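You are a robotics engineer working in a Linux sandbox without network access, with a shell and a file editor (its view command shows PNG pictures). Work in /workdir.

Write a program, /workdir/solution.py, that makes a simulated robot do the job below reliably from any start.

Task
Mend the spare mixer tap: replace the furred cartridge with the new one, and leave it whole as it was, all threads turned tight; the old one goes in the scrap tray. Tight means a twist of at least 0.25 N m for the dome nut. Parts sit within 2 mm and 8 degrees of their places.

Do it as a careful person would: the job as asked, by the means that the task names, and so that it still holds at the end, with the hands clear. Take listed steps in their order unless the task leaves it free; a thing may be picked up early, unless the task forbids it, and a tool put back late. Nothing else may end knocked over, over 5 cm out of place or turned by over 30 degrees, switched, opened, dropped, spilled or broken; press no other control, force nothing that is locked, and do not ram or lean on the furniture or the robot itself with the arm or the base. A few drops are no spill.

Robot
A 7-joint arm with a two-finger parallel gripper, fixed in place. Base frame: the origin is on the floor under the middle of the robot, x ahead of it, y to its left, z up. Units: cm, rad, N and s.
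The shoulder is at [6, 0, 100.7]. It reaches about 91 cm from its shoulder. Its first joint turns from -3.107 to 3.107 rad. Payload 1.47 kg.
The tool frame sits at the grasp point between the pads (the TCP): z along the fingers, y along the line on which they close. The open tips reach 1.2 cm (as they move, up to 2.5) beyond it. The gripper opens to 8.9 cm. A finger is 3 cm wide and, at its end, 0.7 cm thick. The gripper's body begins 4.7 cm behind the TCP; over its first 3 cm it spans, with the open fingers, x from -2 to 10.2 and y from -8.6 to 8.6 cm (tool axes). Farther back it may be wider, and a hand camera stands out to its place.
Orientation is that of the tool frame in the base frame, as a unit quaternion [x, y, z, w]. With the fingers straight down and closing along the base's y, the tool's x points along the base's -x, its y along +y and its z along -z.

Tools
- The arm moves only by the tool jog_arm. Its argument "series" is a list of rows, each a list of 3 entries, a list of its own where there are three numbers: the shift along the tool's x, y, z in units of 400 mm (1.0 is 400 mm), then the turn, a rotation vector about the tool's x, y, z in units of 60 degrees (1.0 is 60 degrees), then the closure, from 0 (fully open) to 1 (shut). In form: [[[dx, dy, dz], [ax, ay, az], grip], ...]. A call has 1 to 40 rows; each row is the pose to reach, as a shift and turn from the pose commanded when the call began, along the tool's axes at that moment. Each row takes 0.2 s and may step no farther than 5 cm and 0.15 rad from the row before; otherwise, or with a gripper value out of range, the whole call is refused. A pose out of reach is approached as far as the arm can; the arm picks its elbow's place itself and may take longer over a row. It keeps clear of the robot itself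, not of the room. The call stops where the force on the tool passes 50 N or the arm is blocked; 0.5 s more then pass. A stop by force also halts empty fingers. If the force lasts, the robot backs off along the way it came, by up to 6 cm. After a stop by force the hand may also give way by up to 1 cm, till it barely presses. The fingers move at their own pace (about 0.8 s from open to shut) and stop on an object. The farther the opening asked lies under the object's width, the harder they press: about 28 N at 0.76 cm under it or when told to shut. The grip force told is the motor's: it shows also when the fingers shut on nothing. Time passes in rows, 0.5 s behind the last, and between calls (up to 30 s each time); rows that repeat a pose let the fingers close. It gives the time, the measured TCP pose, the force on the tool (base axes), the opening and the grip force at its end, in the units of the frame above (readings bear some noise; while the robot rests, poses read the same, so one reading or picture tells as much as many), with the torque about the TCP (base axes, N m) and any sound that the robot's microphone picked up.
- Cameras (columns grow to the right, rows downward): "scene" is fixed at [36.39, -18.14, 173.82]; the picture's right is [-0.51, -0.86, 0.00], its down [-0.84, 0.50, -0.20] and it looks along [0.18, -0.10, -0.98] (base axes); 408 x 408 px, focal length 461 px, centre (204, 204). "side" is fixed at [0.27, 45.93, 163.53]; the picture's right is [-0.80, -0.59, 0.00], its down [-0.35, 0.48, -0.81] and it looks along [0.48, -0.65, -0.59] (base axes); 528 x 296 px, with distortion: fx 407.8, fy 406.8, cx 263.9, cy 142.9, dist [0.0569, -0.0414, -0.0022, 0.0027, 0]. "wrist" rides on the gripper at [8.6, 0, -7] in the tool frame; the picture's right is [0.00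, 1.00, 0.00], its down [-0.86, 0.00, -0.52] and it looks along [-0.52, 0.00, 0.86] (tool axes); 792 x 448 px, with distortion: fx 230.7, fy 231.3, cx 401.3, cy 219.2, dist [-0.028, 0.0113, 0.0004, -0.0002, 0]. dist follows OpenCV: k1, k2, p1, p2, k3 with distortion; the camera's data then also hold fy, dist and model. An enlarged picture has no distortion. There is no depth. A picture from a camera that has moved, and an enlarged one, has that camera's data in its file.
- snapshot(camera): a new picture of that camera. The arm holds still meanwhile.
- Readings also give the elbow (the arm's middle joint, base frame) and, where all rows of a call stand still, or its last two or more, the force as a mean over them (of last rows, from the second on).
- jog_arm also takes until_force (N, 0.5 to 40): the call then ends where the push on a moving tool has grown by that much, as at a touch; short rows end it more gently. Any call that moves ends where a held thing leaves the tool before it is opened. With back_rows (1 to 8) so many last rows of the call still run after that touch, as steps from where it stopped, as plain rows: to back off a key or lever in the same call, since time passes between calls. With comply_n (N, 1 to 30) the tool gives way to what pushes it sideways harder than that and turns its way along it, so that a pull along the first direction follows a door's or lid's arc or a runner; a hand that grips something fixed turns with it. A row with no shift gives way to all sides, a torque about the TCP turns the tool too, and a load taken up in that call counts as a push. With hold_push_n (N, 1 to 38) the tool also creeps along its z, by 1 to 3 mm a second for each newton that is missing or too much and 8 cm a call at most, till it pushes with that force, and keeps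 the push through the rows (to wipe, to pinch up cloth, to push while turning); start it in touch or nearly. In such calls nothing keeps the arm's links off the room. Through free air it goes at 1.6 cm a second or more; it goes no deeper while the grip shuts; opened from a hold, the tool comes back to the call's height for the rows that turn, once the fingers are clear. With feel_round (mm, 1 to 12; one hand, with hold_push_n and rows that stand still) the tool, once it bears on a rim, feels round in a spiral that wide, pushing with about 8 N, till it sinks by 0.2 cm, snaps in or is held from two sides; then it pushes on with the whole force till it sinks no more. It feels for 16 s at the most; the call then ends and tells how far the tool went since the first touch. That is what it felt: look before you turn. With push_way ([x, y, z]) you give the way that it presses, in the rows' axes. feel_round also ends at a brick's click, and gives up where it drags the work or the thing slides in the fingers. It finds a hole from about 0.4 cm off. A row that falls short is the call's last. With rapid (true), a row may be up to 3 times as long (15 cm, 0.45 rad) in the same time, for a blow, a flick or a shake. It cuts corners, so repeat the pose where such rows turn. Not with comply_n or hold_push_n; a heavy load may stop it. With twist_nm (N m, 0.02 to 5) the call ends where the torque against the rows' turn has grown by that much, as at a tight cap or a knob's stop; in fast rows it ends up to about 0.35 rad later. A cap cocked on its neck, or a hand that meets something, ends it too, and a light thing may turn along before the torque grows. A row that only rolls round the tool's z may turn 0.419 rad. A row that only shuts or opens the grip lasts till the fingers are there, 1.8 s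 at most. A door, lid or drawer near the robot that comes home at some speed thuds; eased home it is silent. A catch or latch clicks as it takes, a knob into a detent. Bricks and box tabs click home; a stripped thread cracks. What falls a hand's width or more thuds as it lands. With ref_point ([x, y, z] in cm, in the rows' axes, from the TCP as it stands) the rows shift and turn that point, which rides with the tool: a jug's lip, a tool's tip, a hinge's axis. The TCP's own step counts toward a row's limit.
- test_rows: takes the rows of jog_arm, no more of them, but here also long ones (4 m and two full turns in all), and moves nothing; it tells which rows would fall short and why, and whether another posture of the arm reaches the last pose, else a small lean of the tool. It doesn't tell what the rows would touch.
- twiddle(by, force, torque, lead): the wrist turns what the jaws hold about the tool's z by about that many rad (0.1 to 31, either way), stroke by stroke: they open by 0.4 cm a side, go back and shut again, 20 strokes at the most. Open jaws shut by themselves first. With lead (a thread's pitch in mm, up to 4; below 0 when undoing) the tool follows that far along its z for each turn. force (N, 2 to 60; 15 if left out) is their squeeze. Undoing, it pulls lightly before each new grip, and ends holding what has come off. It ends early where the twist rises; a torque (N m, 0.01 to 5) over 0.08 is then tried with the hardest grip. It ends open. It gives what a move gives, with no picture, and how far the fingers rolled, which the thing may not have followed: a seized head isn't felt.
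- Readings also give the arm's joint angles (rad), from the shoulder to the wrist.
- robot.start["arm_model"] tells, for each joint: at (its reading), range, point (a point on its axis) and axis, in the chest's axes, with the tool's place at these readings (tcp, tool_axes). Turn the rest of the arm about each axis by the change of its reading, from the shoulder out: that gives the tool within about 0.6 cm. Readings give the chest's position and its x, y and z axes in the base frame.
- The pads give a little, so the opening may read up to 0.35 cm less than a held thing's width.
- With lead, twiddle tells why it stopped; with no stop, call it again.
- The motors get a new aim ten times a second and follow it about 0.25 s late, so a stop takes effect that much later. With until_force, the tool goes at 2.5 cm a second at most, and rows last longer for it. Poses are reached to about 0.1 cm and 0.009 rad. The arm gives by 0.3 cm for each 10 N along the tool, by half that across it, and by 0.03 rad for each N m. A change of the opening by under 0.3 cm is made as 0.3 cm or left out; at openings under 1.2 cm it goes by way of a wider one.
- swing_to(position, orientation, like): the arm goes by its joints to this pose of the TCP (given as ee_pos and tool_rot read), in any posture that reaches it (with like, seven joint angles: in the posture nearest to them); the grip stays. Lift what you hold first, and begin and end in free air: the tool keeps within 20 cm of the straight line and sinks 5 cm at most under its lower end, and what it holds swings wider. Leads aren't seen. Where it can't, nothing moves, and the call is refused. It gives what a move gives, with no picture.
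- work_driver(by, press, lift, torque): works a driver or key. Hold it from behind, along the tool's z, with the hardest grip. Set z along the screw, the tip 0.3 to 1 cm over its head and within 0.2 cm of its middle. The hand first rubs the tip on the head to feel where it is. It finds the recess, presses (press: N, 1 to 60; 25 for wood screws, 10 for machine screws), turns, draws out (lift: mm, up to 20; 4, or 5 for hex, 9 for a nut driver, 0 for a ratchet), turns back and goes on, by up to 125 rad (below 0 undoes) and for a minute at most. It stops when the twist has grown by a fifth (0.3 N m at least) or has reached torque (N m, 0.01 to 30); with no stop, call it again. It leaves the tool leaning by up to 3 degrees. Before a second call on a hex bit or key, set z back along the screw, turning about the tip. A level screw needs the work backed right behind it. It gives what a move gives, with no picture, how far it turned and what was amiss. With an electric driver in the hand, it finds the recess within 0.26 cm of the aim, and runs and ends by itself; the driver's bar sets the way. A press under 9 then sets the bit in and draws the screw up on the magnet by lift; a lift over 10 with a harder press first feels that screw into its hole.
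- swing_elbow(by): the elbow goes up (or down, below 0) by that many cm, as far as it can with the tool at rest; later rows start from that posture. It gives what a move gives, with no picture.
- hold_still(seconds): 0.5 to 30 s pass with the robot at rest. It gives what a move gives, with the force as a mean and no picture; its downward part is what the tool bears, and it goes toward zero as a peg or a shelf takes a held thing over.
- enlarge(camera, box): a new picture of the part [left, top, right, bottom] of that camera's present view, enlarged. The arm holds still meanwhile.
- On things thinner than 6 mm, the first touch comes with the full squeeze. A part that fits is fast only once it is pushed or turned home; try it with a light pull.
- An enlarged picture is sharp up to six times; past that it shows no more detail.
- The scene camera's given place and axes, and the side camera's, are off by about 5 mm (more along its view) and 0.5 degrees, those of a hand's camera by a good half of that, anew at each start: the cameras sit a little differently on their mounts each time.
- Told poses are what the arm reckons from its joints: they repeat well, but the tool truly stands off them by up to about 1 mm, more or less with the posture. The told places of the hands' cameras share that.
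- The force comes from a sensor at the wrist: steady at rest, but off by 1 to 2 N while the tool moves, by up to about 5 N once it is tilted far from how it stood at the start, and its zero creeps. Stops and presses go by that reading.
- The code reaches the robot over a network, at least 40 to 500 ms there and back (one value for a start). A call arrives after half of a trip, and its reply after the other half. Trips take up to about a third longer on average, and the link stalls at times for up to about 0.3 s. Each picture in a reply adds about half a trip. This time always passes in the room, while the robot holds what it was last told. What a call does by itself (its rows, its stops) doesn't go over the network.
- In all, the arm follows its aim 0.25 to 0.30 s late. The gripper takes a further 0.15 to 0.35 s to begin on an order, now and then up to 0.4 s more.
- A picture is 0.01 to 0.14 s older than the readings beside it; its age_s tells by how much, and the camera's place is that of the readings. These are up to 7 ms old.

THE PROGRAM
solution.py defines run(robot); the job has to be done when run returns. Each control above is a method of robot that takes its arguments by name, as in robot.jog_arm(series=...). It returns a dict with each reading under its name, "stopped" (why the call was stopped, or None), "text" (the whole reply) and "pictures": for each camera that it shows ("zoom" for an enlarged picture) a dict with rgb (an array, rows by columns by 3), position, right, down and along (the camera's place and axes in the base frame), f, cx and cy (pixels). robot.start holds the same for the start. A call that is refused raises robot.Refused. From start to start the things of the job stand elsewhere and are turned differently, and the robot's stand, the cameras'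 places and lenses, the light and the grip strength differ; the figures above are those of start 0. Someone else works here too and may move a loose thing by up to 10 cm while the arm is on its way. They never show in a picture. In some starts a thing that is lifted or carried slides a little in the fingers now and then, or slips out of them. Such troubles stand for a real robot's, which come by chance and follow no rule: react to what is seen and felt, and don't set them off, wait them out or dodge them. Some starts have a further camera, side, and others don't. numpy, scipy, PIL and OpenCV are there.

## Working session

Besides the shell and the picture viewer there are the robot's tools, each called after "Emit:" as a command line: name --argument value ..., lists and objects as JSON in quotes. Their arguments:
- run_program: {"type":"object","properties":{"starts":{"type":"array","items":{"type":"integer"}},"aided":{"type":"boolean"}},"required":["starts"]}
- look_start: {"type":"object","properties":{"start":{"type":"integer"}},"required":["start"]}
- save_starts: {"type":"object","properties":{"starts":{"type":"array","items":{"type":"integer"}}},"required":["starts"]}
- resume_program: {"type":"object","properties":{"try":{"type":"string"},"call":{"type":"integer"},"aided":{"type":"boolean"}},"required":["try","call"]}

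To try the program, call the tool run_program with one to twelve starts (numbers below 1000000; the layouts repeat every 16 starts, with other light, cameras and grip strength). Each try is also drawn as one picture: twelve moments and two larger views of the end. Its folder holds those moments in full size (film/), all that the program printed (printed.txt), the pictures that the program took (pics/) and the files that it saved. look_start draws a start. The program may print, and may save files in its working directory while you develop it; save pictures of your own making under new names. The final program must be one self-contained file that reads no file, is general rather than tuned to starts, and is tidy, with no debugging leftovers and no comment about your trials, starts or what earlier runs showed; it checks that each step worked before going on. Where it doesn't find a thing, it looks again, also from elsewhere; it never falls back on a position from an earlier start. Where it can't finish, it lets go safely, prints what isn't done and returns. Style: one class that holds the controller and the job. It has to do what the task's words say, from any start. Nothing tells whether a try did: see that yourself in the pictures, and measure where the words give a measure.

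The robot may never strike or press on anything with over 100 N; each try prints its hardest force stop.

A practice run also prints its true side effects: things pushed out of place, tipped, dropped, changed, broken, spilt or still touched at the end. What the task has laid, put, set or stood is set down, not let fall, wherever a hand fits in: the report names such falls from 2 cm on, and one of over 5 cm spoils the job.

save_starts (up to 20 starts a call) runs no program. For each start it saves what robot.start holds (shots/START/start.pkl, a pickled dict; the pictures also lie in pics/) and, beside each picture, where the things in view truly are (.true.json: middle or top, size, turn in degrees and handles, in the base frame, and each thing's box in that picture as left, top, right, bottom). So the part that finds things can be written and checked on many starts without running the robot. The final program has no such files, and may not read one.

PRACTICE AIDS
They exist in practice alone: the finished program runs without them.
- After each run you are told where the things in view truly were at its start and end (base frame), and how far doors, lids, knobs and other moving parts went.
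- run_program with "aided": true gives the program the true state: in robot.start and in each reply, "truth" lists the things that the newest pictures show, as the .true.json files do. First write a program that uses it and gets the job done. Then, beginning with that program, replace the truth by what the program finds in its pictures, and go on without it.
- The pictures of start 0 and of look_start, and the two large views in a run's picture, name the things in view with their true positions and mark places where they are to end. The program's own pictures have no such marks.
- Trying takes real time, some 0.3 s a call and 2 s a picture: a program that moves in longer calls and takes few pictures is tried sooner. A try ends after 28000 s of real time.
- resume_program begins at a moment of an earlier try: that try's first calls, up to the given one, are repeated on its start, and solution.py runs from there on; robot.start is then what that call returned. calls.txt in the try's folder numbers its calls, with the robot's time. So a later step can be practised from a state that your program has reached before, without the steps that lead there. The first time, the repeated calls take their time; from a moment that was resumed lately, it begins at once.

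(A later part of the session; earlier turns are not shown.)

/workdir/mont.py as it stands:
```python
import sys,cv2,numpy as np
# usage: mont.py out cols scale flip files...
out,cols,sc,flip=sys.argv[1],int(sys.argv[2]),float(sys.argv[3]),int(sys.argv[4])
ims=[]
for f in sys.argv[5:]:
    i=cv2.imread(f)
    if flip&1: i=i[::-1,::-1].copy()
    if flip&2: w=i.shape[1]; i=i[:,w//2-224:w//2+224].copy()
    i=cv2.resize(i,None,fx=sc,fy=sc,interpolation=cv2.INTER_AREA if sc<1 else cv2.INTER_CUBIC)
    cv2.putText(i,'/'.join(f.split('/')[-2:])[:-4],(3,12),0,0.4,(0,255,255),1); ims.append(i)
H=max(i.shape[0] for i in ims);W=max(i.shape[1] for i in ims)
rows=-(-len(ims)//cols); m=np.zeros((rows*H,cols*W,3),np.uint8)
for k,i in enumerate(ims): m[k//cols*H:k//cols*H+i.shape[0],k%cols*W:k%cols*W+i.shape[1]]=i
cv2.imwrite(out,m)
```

```bash
cd /workdir && sed -n 1180,1546p solution.py
```

```text
                    return self.park(up)
        raise LookupError(f"the {name} lies where the fingers cannot take it")

    def take(self, name, hold, width, extra=1.8):
        """Grip a part with the hand at hold in its frame, after a last look at a loose one."""
        back = pose((0, 0, -5.0))
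        self.grip(width + extra)
        self.travel(self.places[name] @ hold @ back)
        if name not in self.fitted:
            moved = self.measure(name, 1.2)
            if moved is None:
                self.lose(name)
            if moved is None or (moved > 0.4 and name == "new cartridge"):
                raise RuntimeError(f"the {name} is not where it was")
        tool = levelled(self.places[name]) @ hold
        self.settle(tool @ back)
        if self.go(tool, step=0.45, until_force=5):
            self.go(tool @ back, step=1.0)
            self.lose(name)
            raise RuntimeError(f"the fingers struck something at the {name}")
        self.settle(tool)
        self.close_on(name, width)

    def fetch(self, name):
        """Grip a part from above, first finding it and standing it up where that is needed."""
        for _ in range(9):
            if name not in self.places:
                self.locate(name)
            self.places[name] = levelled(self.places[name])
            tilt, unknown_turn = tilt_of(self.places[name]), name == "new cartridge" and name not in self.fitted
            if unknown_turn and tilt == 0:
                self.study_cartridge()
            hold = self.upright_hold(name) if tilt <= (0 if unknown_turn else 0.45) else None
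            if hold is not None:
                return self.take(name, hold, PARTS[name]["width"])
            self.shift(name)
        raise LookupError(f"the {name} does not come to stand")

    def draw_out(self):
        """Lift the held part clear of what it stands on or sits in."""
        name = self.held
        if name in self.fitted:
            self.go(raised(self.aim, max(1.0, self.seat(name)[2, 3] + PARTS[name]["over"]
                                         - (self.aim @ self.in_hand)[2, 3])), step=0.4, rest=1)
            self.fitted.remove(name)
            self.misfits.discard(name)
        else:
            self.go(raised(self.aim, 1.5), step=0.4, rest=1)
        self.check_hold()

    def parking_places(self, rest):
        """Free places on the table for the held part to rest at and be turned on from, the best first."""
        part, options = PARTS[self.held], []
        here = apply(self.aim @ self.in_hand, part["middle"])
        facing = yaw_of(self.aim) - yaw_of(rest @ inverse(self.in_hand))
        for turn in span(PI, PI / 4)[1:]:
            turned = pose(turn=(facing + turn) * UP) @ rest
            body = skin([(part["bulk"], turned)])[::3]
            for point in apply(self.tap, grid(span(26, 2), span(20, 2), (0,))):
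                free = self.free[self.cells(body + point)].min()
                if free > 1.5:
                    far = np.linalg.norm(point - self.tap[:3, 3]) + 0.4 * np.hypot(*(point - here)[:2])
                    far += max(0, np.hypot(*(point - self.shoulder)[:2]) - 60)
                    safe = 1.5 * min(free, 4) + min(self.inland[self.cells([point])][0], 22)
                    options.append((far + 2 * abs(turn) - safe, pose(point) @ turned))
        loose = [([post(6.5, -1, 9)], pose(self.middle(name) * (1, 1, 0) + self.tap[2, 3] * UP))
                 for name in self.places if name not in self.fitted]
        ways = self.regrips(self.held, raised(rest, self.tap[2, 3])) if tilt_of(rest) > 1.2 else ()
        onward = list(itertools.islice(((hold, width) for hold, width, up in ways if up @ rest[2, :3] < 0.9), 8))
        for _, place in sorted(options, key=lambda option: option[0]):
            body = [(part["bulk"], place)]
            if (clearance(body, self.obstacles()) > 2.5 and distance(skin(body), loose) > 0
                    and self.room(place @ inverse(self.in_hand), self.width + 1.5) > 1.5
                    and (not onward or any(self.room(place @ hold, width + 1.2) > 1.5 for hold, width in onward))):
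                yield place

    def set_down(self, place, sure=True):
        """Lower the held part till it rests at place, and let go; tells whether it got there."""
        self.travel(raised(place @ inverse(self.in_hand), 3.0))
        if sure:
            self.check_hold()
        tool, name = place @ inverse(self.in_hand), self.held
        self.go(raised(tool, 2.5), step=0.5)
        touched = self.go(raised(tool, -0.8 if sure else -5.0), step=0.25, until_force=3)
        left = self.tool()[2, 3] - tool[2, 3]
        if not touched or left > 0.6:
            self.go(raised(self.aim, 2.5), step=0.5)
            return False
        self.release(1.2)
        self.places[name] = pose((self.places[name] - place)[:3, 3] * (1, 1, 0)) @ place
        self.go(self.aim @ pose((0, 0, -5.0)), step=0.8, rest=1)
        if not sure or (tilt_of(place) > 0.07) or self.measure(name, 0.8) is None:
            self.lose(name)
        return True

    def park(self, up=UP, sure=True):
        """Set the held part down on the table, that way up."""
        name, tried = self.held, []
        self.notice(self.look())
        for place in itertools.islice(self.parking_places(resting(name, up)), 60):
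            if len(tried) < 3 and all(np.linalg.norm(place[:3, 3] - other) > 7 for other in tried):
                if self.can_follow(self.way_to(raised(place @ inverse(self.in_hand), 3.0))):
                    if self.set_down(place, sure):
                        return
                    tried.append(place[:3, 3])
        raise RuntimeError(f"there is no place for the {name}")

    def offer(self, place):
        """Bring the held part to just over place, true to it; gives the hand's pose for the part at place."""
        over = PARTS[self.held]["over"]
        self.travel(raised(place @ inverse(self.in_hand), over + 0.5))
        for _ in range(4):
            self.settle(raised(place @ inverse(self.in_hand), over))
            if self.check_hold() < 0.25:
                break
        tool = place @ inverse(self.in_hand)
        self.settle(raised(tool, over - 0.5))
        return tool

    def slide_home(self, tool, force=6.0):
        """Lower the hand to tool, yielding sideways to what guides the part; gives the height that is left."""
        zero, left = self.force(), np.inf
        for _ in range(6):
            self.go(raised(tool, -0.1), step=0.25, until_force=force)
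            before, left = left, self.tool()[2, 3] - tool[2, 3]
            if left < 0.1 or left > before - 0.04:
                break
            self.send([raised(self.aim, -force * GIVE)] * 3)
            tool = spun(tool, 0, ((self.aim - tool)[:3, 3] + (self.force() - zero) * GIVE / 2) * (1, 1, 0))
        return self.tool()[2, 3] - tool[2, 3]

    def lower_on(self, place):
        """Lower the held part on to its seat at place, or draw it back if it jams; tells whether it sits there."""
        tool = self.offer(place)
        if self.slide_home(tool) > 0.2:
            self.check_hold()
            if (self.tool() @ self.in_hand - place)[2, 3] > 0.3:
                self.go(raised(tool, PARTS[self.held]["over"]), step=0.4)
                return False
        return True

    # The steps of the job

    def pull_lever(self):
        """Pull on the lever, ever harder, till it comes free."""
        zero = self.force()[2]
        for height in (1.4, 0.5, 0.5, 0.4, 0.4, 0.4, 0.4):
            target = raised(self.aim, height)
            self.send(between(self.aim, target, 0, 0.15, 0.1) + [target] * 2)
            pull = zero - self.force()[2]
            if pull < 4:
                return
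            if pull > HARDEST - 5:
                break
        raise RuntimeError("the lever does not come off")

    def grip_nut(self, roll):
        """Let go of the nut on its thread and take it anew, with the hand rolled to that end of its range."""
        seat = self.seat("nut")
        self.release(1.4)
        self.places["nut"] = raised(seat, np.clip((self.places["nut"] - seat)[2, 3], 0, PARTS["nut"]["play"]))
        self.settle(self.hand_at(self.places["nut"][:3, 3] + PARTS["nut"]["grip"] * UP, roll))
        self.close_on("nut", PARTS["nut"]["width"])

    def unscrew_nut(self):
        """Turn the nut, stroke by stroke, till it follows a light pull."""
        for _ in range(9):
            if not self.go(raised(self.aim, 1.2), step=0.2, until_force=6):
                return
            self.grip_nut(ROLL_LIMITS[0])
            self.go(spun(raised(self.aim, 0.05), STROKE, LEAD * STROKE * UP), swing=0.25)
        raise RuntimeError("the nut does not come off")

    def take_off(self, name):
        """Take the topmost part from the tap, or from where it fell."""
        self.fetch(name)
        if name == "lever":
            self.pull_lever()
        elif name == "nut":
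            self.unscrew_nut()
        self.draw_out()

    def put_aside(self, name):
        if name not in self.places:
            self.locate(name)
        if name in self.fitted:
            self.take_off(name)
            self.park()

    def in_tray(self, name):
        self.find_tray()
        return (np.abs(apply(inverse(self.tray), self.middle(name))) < (4.6, 3.4, 4.2)).all()

    def scrap(self, name):
        """Stand a part in the scrap tray."""
        if name not in self.places:
            self.locate(name)
        if self.in_tray(name):
            return
        self.take_off(name)
        places = [pose(self.tray[:3, 3] + TRAY_FLOOR * UP, (yaw_of(self.aim @ self.in_hand) + turn) * UP)
                  for turn in sorted(span(PI, PI / 6), key=abs)]
        place = max(places, key=lambda place: min(self.room(place @ inverse(self.in_hand), self.width + 1.5), 1.5))
        if not self.set_down(place) or name not in self.places or not self.in_tray(name):
            raise RuntimeError(f"the {name} does not stand in the tray")

    def put_on(self, name):
        """Put a part on its seat in the tap, where it is not yet fast, and see that it sits true."""
        if name not in self.places:
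            self.locate(name)
        if name in self.misfits:
            self.put_aside(name)
        if name in self.fitted:
            return
        self.fetch(name)
        self.draw_out()
        place = raised(self.seat(name), PARTS[name]["play"])
        if name == "nut":
            hand = self.hand_at(place[:3, 3], np.clip(self.roll(self.aim), *ROLL_LIMITS))
            place = spun(place, yaw_of(hand) - yaw_of(place @ inverse(self.in_hand)))
        if not any(self.lower_on(spun(place, turn)) for turn in (0, -0.06, 0.06)):
            raise RuntimeError(f"the {name} does not go on its seat")
        self.release(1.4)
        self.fitted.append(name)
        self.places[name], self.screwed = place, 0.0
        self.go(raised(self.aim, 4.5), step=0.8, rest=1)
        self.inspect(name, place)

    def inspect(self, name, place):
        """Make sure by sight that a part in the tap sits at place."""
        self.places[name] = place
        off = self.measure(name, 0.3)
        turned = name != "nut" and abs(wrapped(yaw_of(self.places[name]) - yaw_of(place))) > 0.12
        if off is None or off > 0.35 or turned:
            self.lose(name)
            raise RuntimeError(f"the {name} does not sit true")
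        self.places[name] = place

    def twist_tight(self):
        """Turn the held nut on by little steps till it takes the whole twist; tells whether it does."""
        twists = []
        while len(twists) < 25 and self.roll(self.aim) > ROLL_LIMITS[0] - 0.2:
            self.send([spun(self.aim, -0.02)] * 3)
            twists.append(self.state["ft_torque"][2])
            if len(twists) > 2 and np.median(twists[-3:]) > TIGHT:
                print(f"The nut takes a twist of {np.median(twists[-3:]):.2f} N m.")
                return True
        return False

    def screw_on(self, name):
        """Put the nut on and turn it tight."""
        self.put_on(name)
        self.fetch(name)
        for _ in range(9):
            self.grip_nut(ROLL_LIMITS[1])
            stiff = self.go(spun(self.aim, -STROKE, -(LEAD * STROKE + 0.04) * UP), swing=0.135, twist_nm=0.18)
            tight = stiff and self.twist_tight()
            self.screwed += ROLL_LIMITS[1] - self.roll(self.aim)
            if tight and self.screwed < 2 * PI:
                self.misfits.add(name)
                raise RuntimeError("the nut is cocked on its thread")
            if tight:
                self.release(1.4)
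                self.go(raised(self.aim, 6.0), step=0.8, rest=1)
                return self.inspect(name, self.seat(name))
        self.misfits.add(name)
        raise RuntimeError("the nut does not come tight")

    def straighten(self, name):
        """Turn the lever, within its play on the stem, into line with the spout."""
        self.measure(name, 0.3)
        turn = wrapped(yaw_of(self.tap) - yaw_of(self.places[name]))
        if abs(turn) > 0.025:
            self.fetch(name)
            self.go(spun(self.aim, turn), swing=0.01, rest=2, twist_nm=0.1)
            self.release(1.4)
            self.go(raised(self.aim, 4.5), step=0.8, rest=1)

    def press_on(self, name):
        """Put the lever on and press it with the shut fingers till it snaps home."""
        self.sounds = ""
        self.put_on(name)
        self.straighten(name)
        seat = self.seat(name)
        self.grip(0)
        self.travel(self.hand_at(seat[:3, 3] + 8 * UP, self.roll(self.aim)))
        zero = self.force()
        self.touch_lever(seat)
        for _ in range(30):
            push = self.force() - zero
            if "snap" in self.sounds or np.linalg.norm(push) > HARDEST:
                break
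            self.send([spun(self.aim, 0, push * (0.02, 0.02, 0) - 0.2 * UP)] * 3)
        self.go(raised(self.aim, self.tool()[2, 3] - self.aim[2, 3] + 1.0), step=0.5)
        left = self.touch_lever(seat) - seat[2, 3]
        self.go(raised(self.aim, 3.0), rest=1)
        self.grip(6.0)
        if left > (0.15 if "snap" in self.sounds else 0.05):
            raise RuntimeError("the lever is not home")
        self.inspect(name, seat)

    # The job

    def let_go(self):
        """Set down what the fingers still hold, and open them."""
        name, self.width = self.held, self.state["grip_width"]
        if name not in self.fitted:
            place = self.aim @ self.in_hand
            self.in_hand = inverse(self.aim) @ raised(place, -2.5)
            try:
                return self.park(place[2, :3], sure=False)
            except RuntimeError:
                if not self.held:
                    return
            self.width = self.state["grip_width"]
            self.go(raised(self.aim, -25), step=0.4, until_force=4)
        self.release(1.4)
        self.places[name] = self.seat(name) if name in self.fitted else self.places[name]
        if name not in self.fitted or name in self.misfits:
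            self.lose(name)

    def recover(self):
        """Get the hand empty and clear of everything."""
        for _ in range(3):
            try:
                if self.held:
                    self.let_go()
                if self.tap is None:
                    return self.go(raised(self.aim, 3.0))
                if self.aim[2, 3] < self.tap[2, 3] + CRUISE - 3:
                    self.go(self.aim @ pose((0, 0, -3.0)), step=0.8)
                return self.rise()
            except (RuntimeError, self.robot.Refused) as trouble:
                print(f"While clearing the hand: {trouble}.")

    def attempt(self, step, *part):
        """Do a step, taking it up again after trouble; tells whether it got done."""
        patience = 10
        while patience > 0:
            try:
                step(*part)
                return True
            except (RuntimeError, LookupError, ValueError, self.robot.Refused) as trouble:
                print(f"Trouble: {trouble}.")
                patience -= 5 if isinstance(trouble, LookupError) else 1
                self.recover()
        return False

    def run(self):
        steps = [("finding the tap", self.survey),
                 ("taking the lever off", self.put_aside, "lever"),
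                 ("taking the nut off", self.put_aside, "nut"),
                 ("scrapping the furred cartridge", self.scrap, "old cartridge"),
                 ("fitting the new cartridge", self.put_on, "new cartridge"),
                 ("screwing the nut on tight", self.screw_on, "nut"),
                 ("pressing the lever home", self.press_on, "lever")]
        while steps and self.attempt(*steps[0][1:]):
            steps.pop(0)
        if steps:
            print("Not done: " + ", ".join(step[0] for step in steps) + ".")
        else:
            self.recover()
            print("The tap is mended.")


def run(robot):
    TapRepair(robot).run()
```

```bash
cd /workdir && P=runs/024_start28106/pics; python3 mont.py /tmp/m1.png 2 0.75 0 $P/145_zoom.png $P/151_wrist.png runs/024_start28106/film/07_210s.png runs/024_start28106/film/10_410s.png; for s in 27065 30188 37475; do echo == $s; grep -n -i -E "left the tool|slip|thud|stopp" runs/024_start$s/calls.txt | head; done; head -3 runs/024_start27065/calls.txt
```

```text
== 27065
== 30188
== 37475
1 2.3 s swing_to
2 2.4 s snapshot
3 5.2 s jog_arm
```

View /tmp/m1.png

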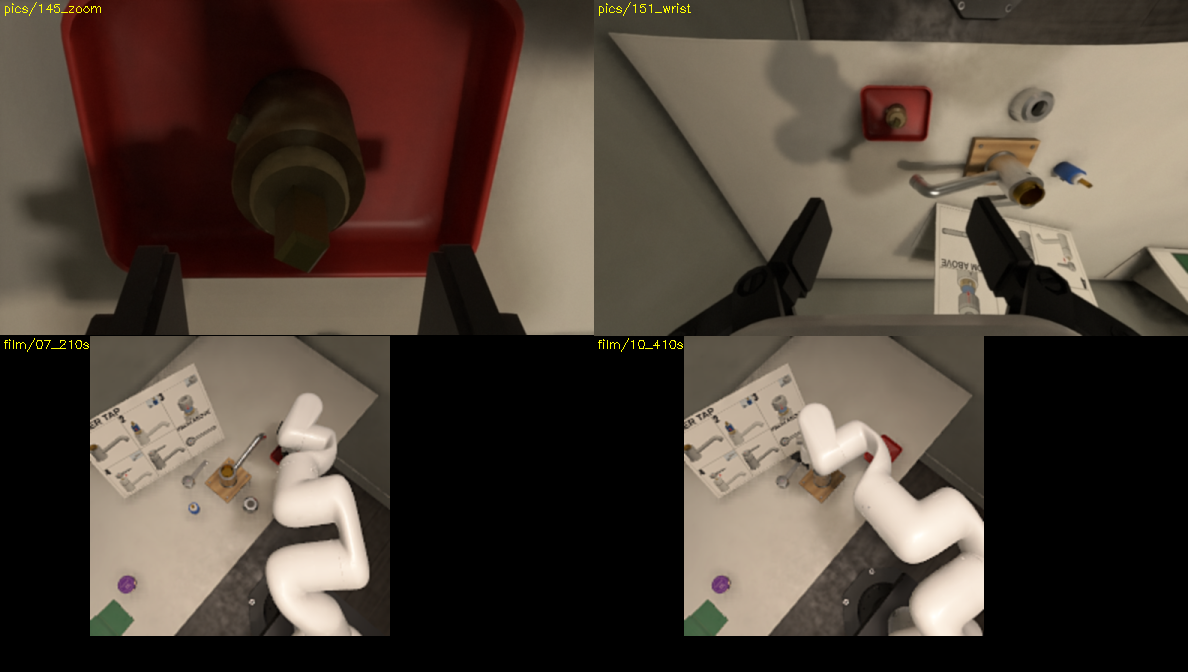

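```bash
cd /workdir && python3 - <<'E'
import cv2,glob,numpy as np
rows=[]
for s in (27065,30188,31229,32270,33311,37475):
    fs=sorted(glob.glob(f'runs/024_start{s}/film/*.png'))
    ims=[]
    for f in fs[:1]+fs[4:]:
        i=cv2.imread(f); i=cv2.resize(i,(220,220),interpolation=cv2.INTER_AREA)
        cv2.putText(i,f'{s} '+f.split('_')[-1][:-4],(3,12),0,0.4,(0,255,255),1); ims.append(i)
    rows.append(np.hstack(ims))
cv2.imwrite('/tmp/m2.png',np.vstack(rows))
E
for s in 31229 33311 30188 32270; do echo == $s; ls runs/024_start$s/pics | grep png | tr '\n' ' '; echo; done
```

```text
== 31229
000_scene.png 000_side.png 000_wrist.png 002_wrist.png 005_zoom.png 006_wrist.png 008_zoom.png 009_wrist.png 012_zoom.png 013_wrist.png 015_zoom.png 016_wrist.png 026_zoom.png 029_zoom.png 032_zoom.png 034_zoom.png 050_zoom.png 051_wrist.png 055_zoom.png 061_zoom.png 106_zoom.png 107_wrist.png 111_zoom.png 117_zoom.png 122_wrist.png 138_zoom.png 142_zoom.png 147_zoom.png 153_wrist.png 158_zoom.png 161_zoom.png 165_zoom.png 174_zoom.png 179_zoom.png 186_zoom.png 192_zoom.png 199_wrist.png 202_wrist.png 205_wrist.png 208_wrist.png 213_zoom.png 216_zoom.png 219_zoom.png 223_zoom.png 229_zoom.png 237_zoom.png 243_zoom.png 248_zoom.png 286_zoom.png 291_zoom.png 298_zoom.png 302_zoom.png 309_zoom.png 310_zoom.png 333_zoom.png 
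== 33311
000_scene.png 000_side.png 000_wrist.png 002_wrist.png 005_zoom.png 006_wrist.png 008_zoom.png 009_wrist.png 012_zoom.png 013_wrist.png 015_zoom.png 016_wrist.png 025_zoom.png 028_zoom.png 031_zoom.png 033_zoom.png 052_zoom.png 053_wrist.png 057_zoom.png 063_zoom.png 110_zoom.png 111_wrist.png 115_zoom.png 121_zoom.png 126_wrist.png 139_zoom.png 143_zoom.png 148_zoom.png 154_wrist.png 159_zoom.png 162_zoom.png 165_zoom.png 169_zoom.png 174_zoom.png 182_zoom.png 183_wrist.png 187_zoom.png 192_zoom.png 197_zoom.png 207_zoom.png 208_wrist.png 211_zoom.png 216_zoom.png 221_zoom.png 224_zoom.png 228_zoom.png 239_zoom.png 244_zoom.png 250_zoom.png 255_zoom.png 262_wrist.png 265_wrist.png 268_wrist.png 271_wrist.png 276_zoom.png 279_zoom.png 282_zoom.png 285_zoom.png 290_zoom.png 297_zoom.png 303_zoom.png 310_zoom.png 350_zoom.png 355_zoom.png 364_zoom.png 368_zoom.png 374_zoom.png 375_zoom.png 394_zoom.png 
== 30188
000_scene.png 000_side.png 000_wrist.png 002_wrist.png 005_zoom.png 006_wrist.png 008_zoom.png 009_wrist.png 012_zoom.png 013_wrist.png 015_zoom.png 016_wrist.png 026_zoom.png 029_zoom.png 031_zoom.png 033_zoom.png 047_zoom.png 048_wrist.png 052_zoom.png 058_zoom.png 109_zoom.png 110_wrist.png 114_zoom.png 120_zoom.png 125_wrist.png 139_zoom.png 143_zoom.png 148_zoom.png 154_wrist.png 159_zoom.png 165_wrist.png 168_wrist.png 172_wrist.png 175_wrist.png 179_zoom.png 183_zoom.png 186_zoom.png 189_zoom.png 195_zoom.png 198_zoom.png 203_zoom.png 210_zoom.png 215_zoom.png 221_zoom.png 227_zoom.png 233_zoom.png 242_wrist.png 245_wrist.png 248_wrist.png 251_wrist.png 256_zoom.png 259_zoom.png 262_zoom.png 265_zoom.png 270_zoom.png 277_zoom.png 278_wrist.png 281_zoom.png 287_zoom.png 291_zoom.png 297_zoom.png 303_zoom.png 309_zoom.png 351_zoom.png 356_zoom.png 367_zoom.png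 372_zoom.png 380_zoom.png 381_zoom.png 403_zoom.png 
== 32270
000_scene.png 000_side.png 000_wrist.png 002_wrist.png 004_zoom.png 005_wrist.png 008_zoom.png 009_wrist.png 011_zoom.png 012_wrist.png 015_zoom.png 016_wrist.png 024_zoom.png 027_zoom.png 029_zoom.png 031_zoom.png 046_zoom.png 047_wrist.png 052_zoom.png 058_zoom.png 102_zoom.png 103_wrist.png 107_zoom.png 113_zoom.png 118_wrist.png 130_zoom.png 134_zoom.png 140_zoom.png 145_wrist.png 150_zoom.png 157_wrist.png 160_wrist.png 163_wrist.png 166_wrist.png 171_zoom.png 174_zoom.png 178_zoom.png 181_zoom.png 186_zoom.png 189_zoom.png 193_zoom.png 201_zoom.png 206_zoom.png 211_zoom.png 217_zoom.png 226_zoom.png 231_zoom.png 237_zoom.png 274_zoom.png 279_zoom.png 287_zoom.png 290_zoom.png 295_zoom.png 296_zoom.png 319_zoom.png 
```

View /tmp/m2.png

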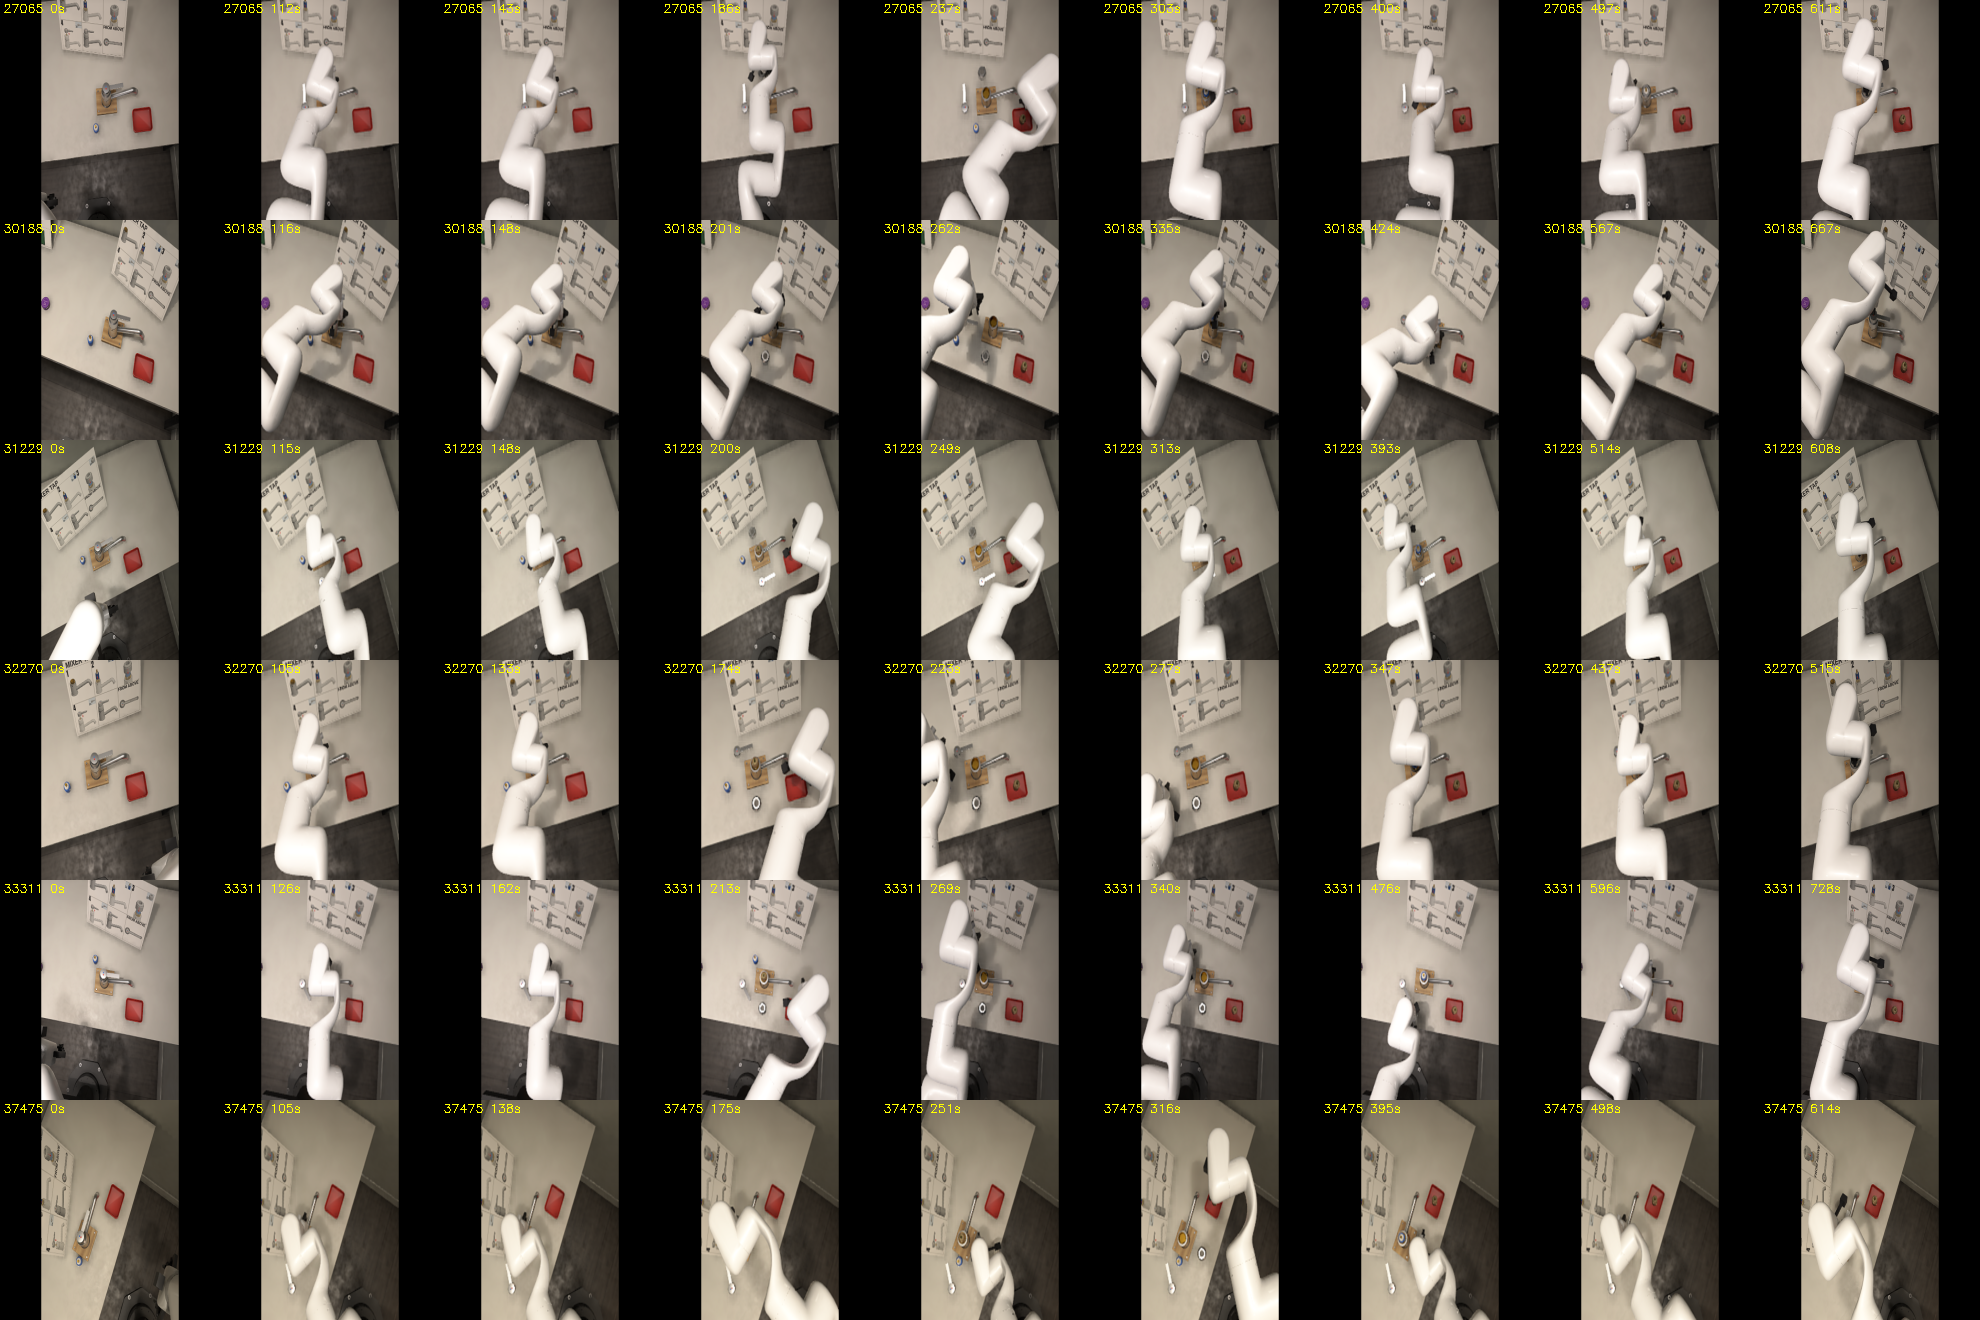

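```bash
cd /workdir && md5sum solution.py runs/024_start37475/solution.py && cp solution.py old/solution_v6.py && grep -n -E "^import|^from|^class|open\(|truth|imwrite|note\(" solution.py; python3 -m py_compile solution.py && echo compiled
```

```text
0345cca275eca2ebbfc8328dde82ccaf  solution.py
0345cca275eca2ebbfc8328dde82ccaf  runs/024_start37475/solution.py
9:import functools
10:import itertools
12:import cv2
13:import numpy as np
14:from scipy.optimize import least_squares
15:from scipy.spatial import ConvexHull
16:from scipy.spatial.transform import Rotation
578:class TapRepair:
compiled
```

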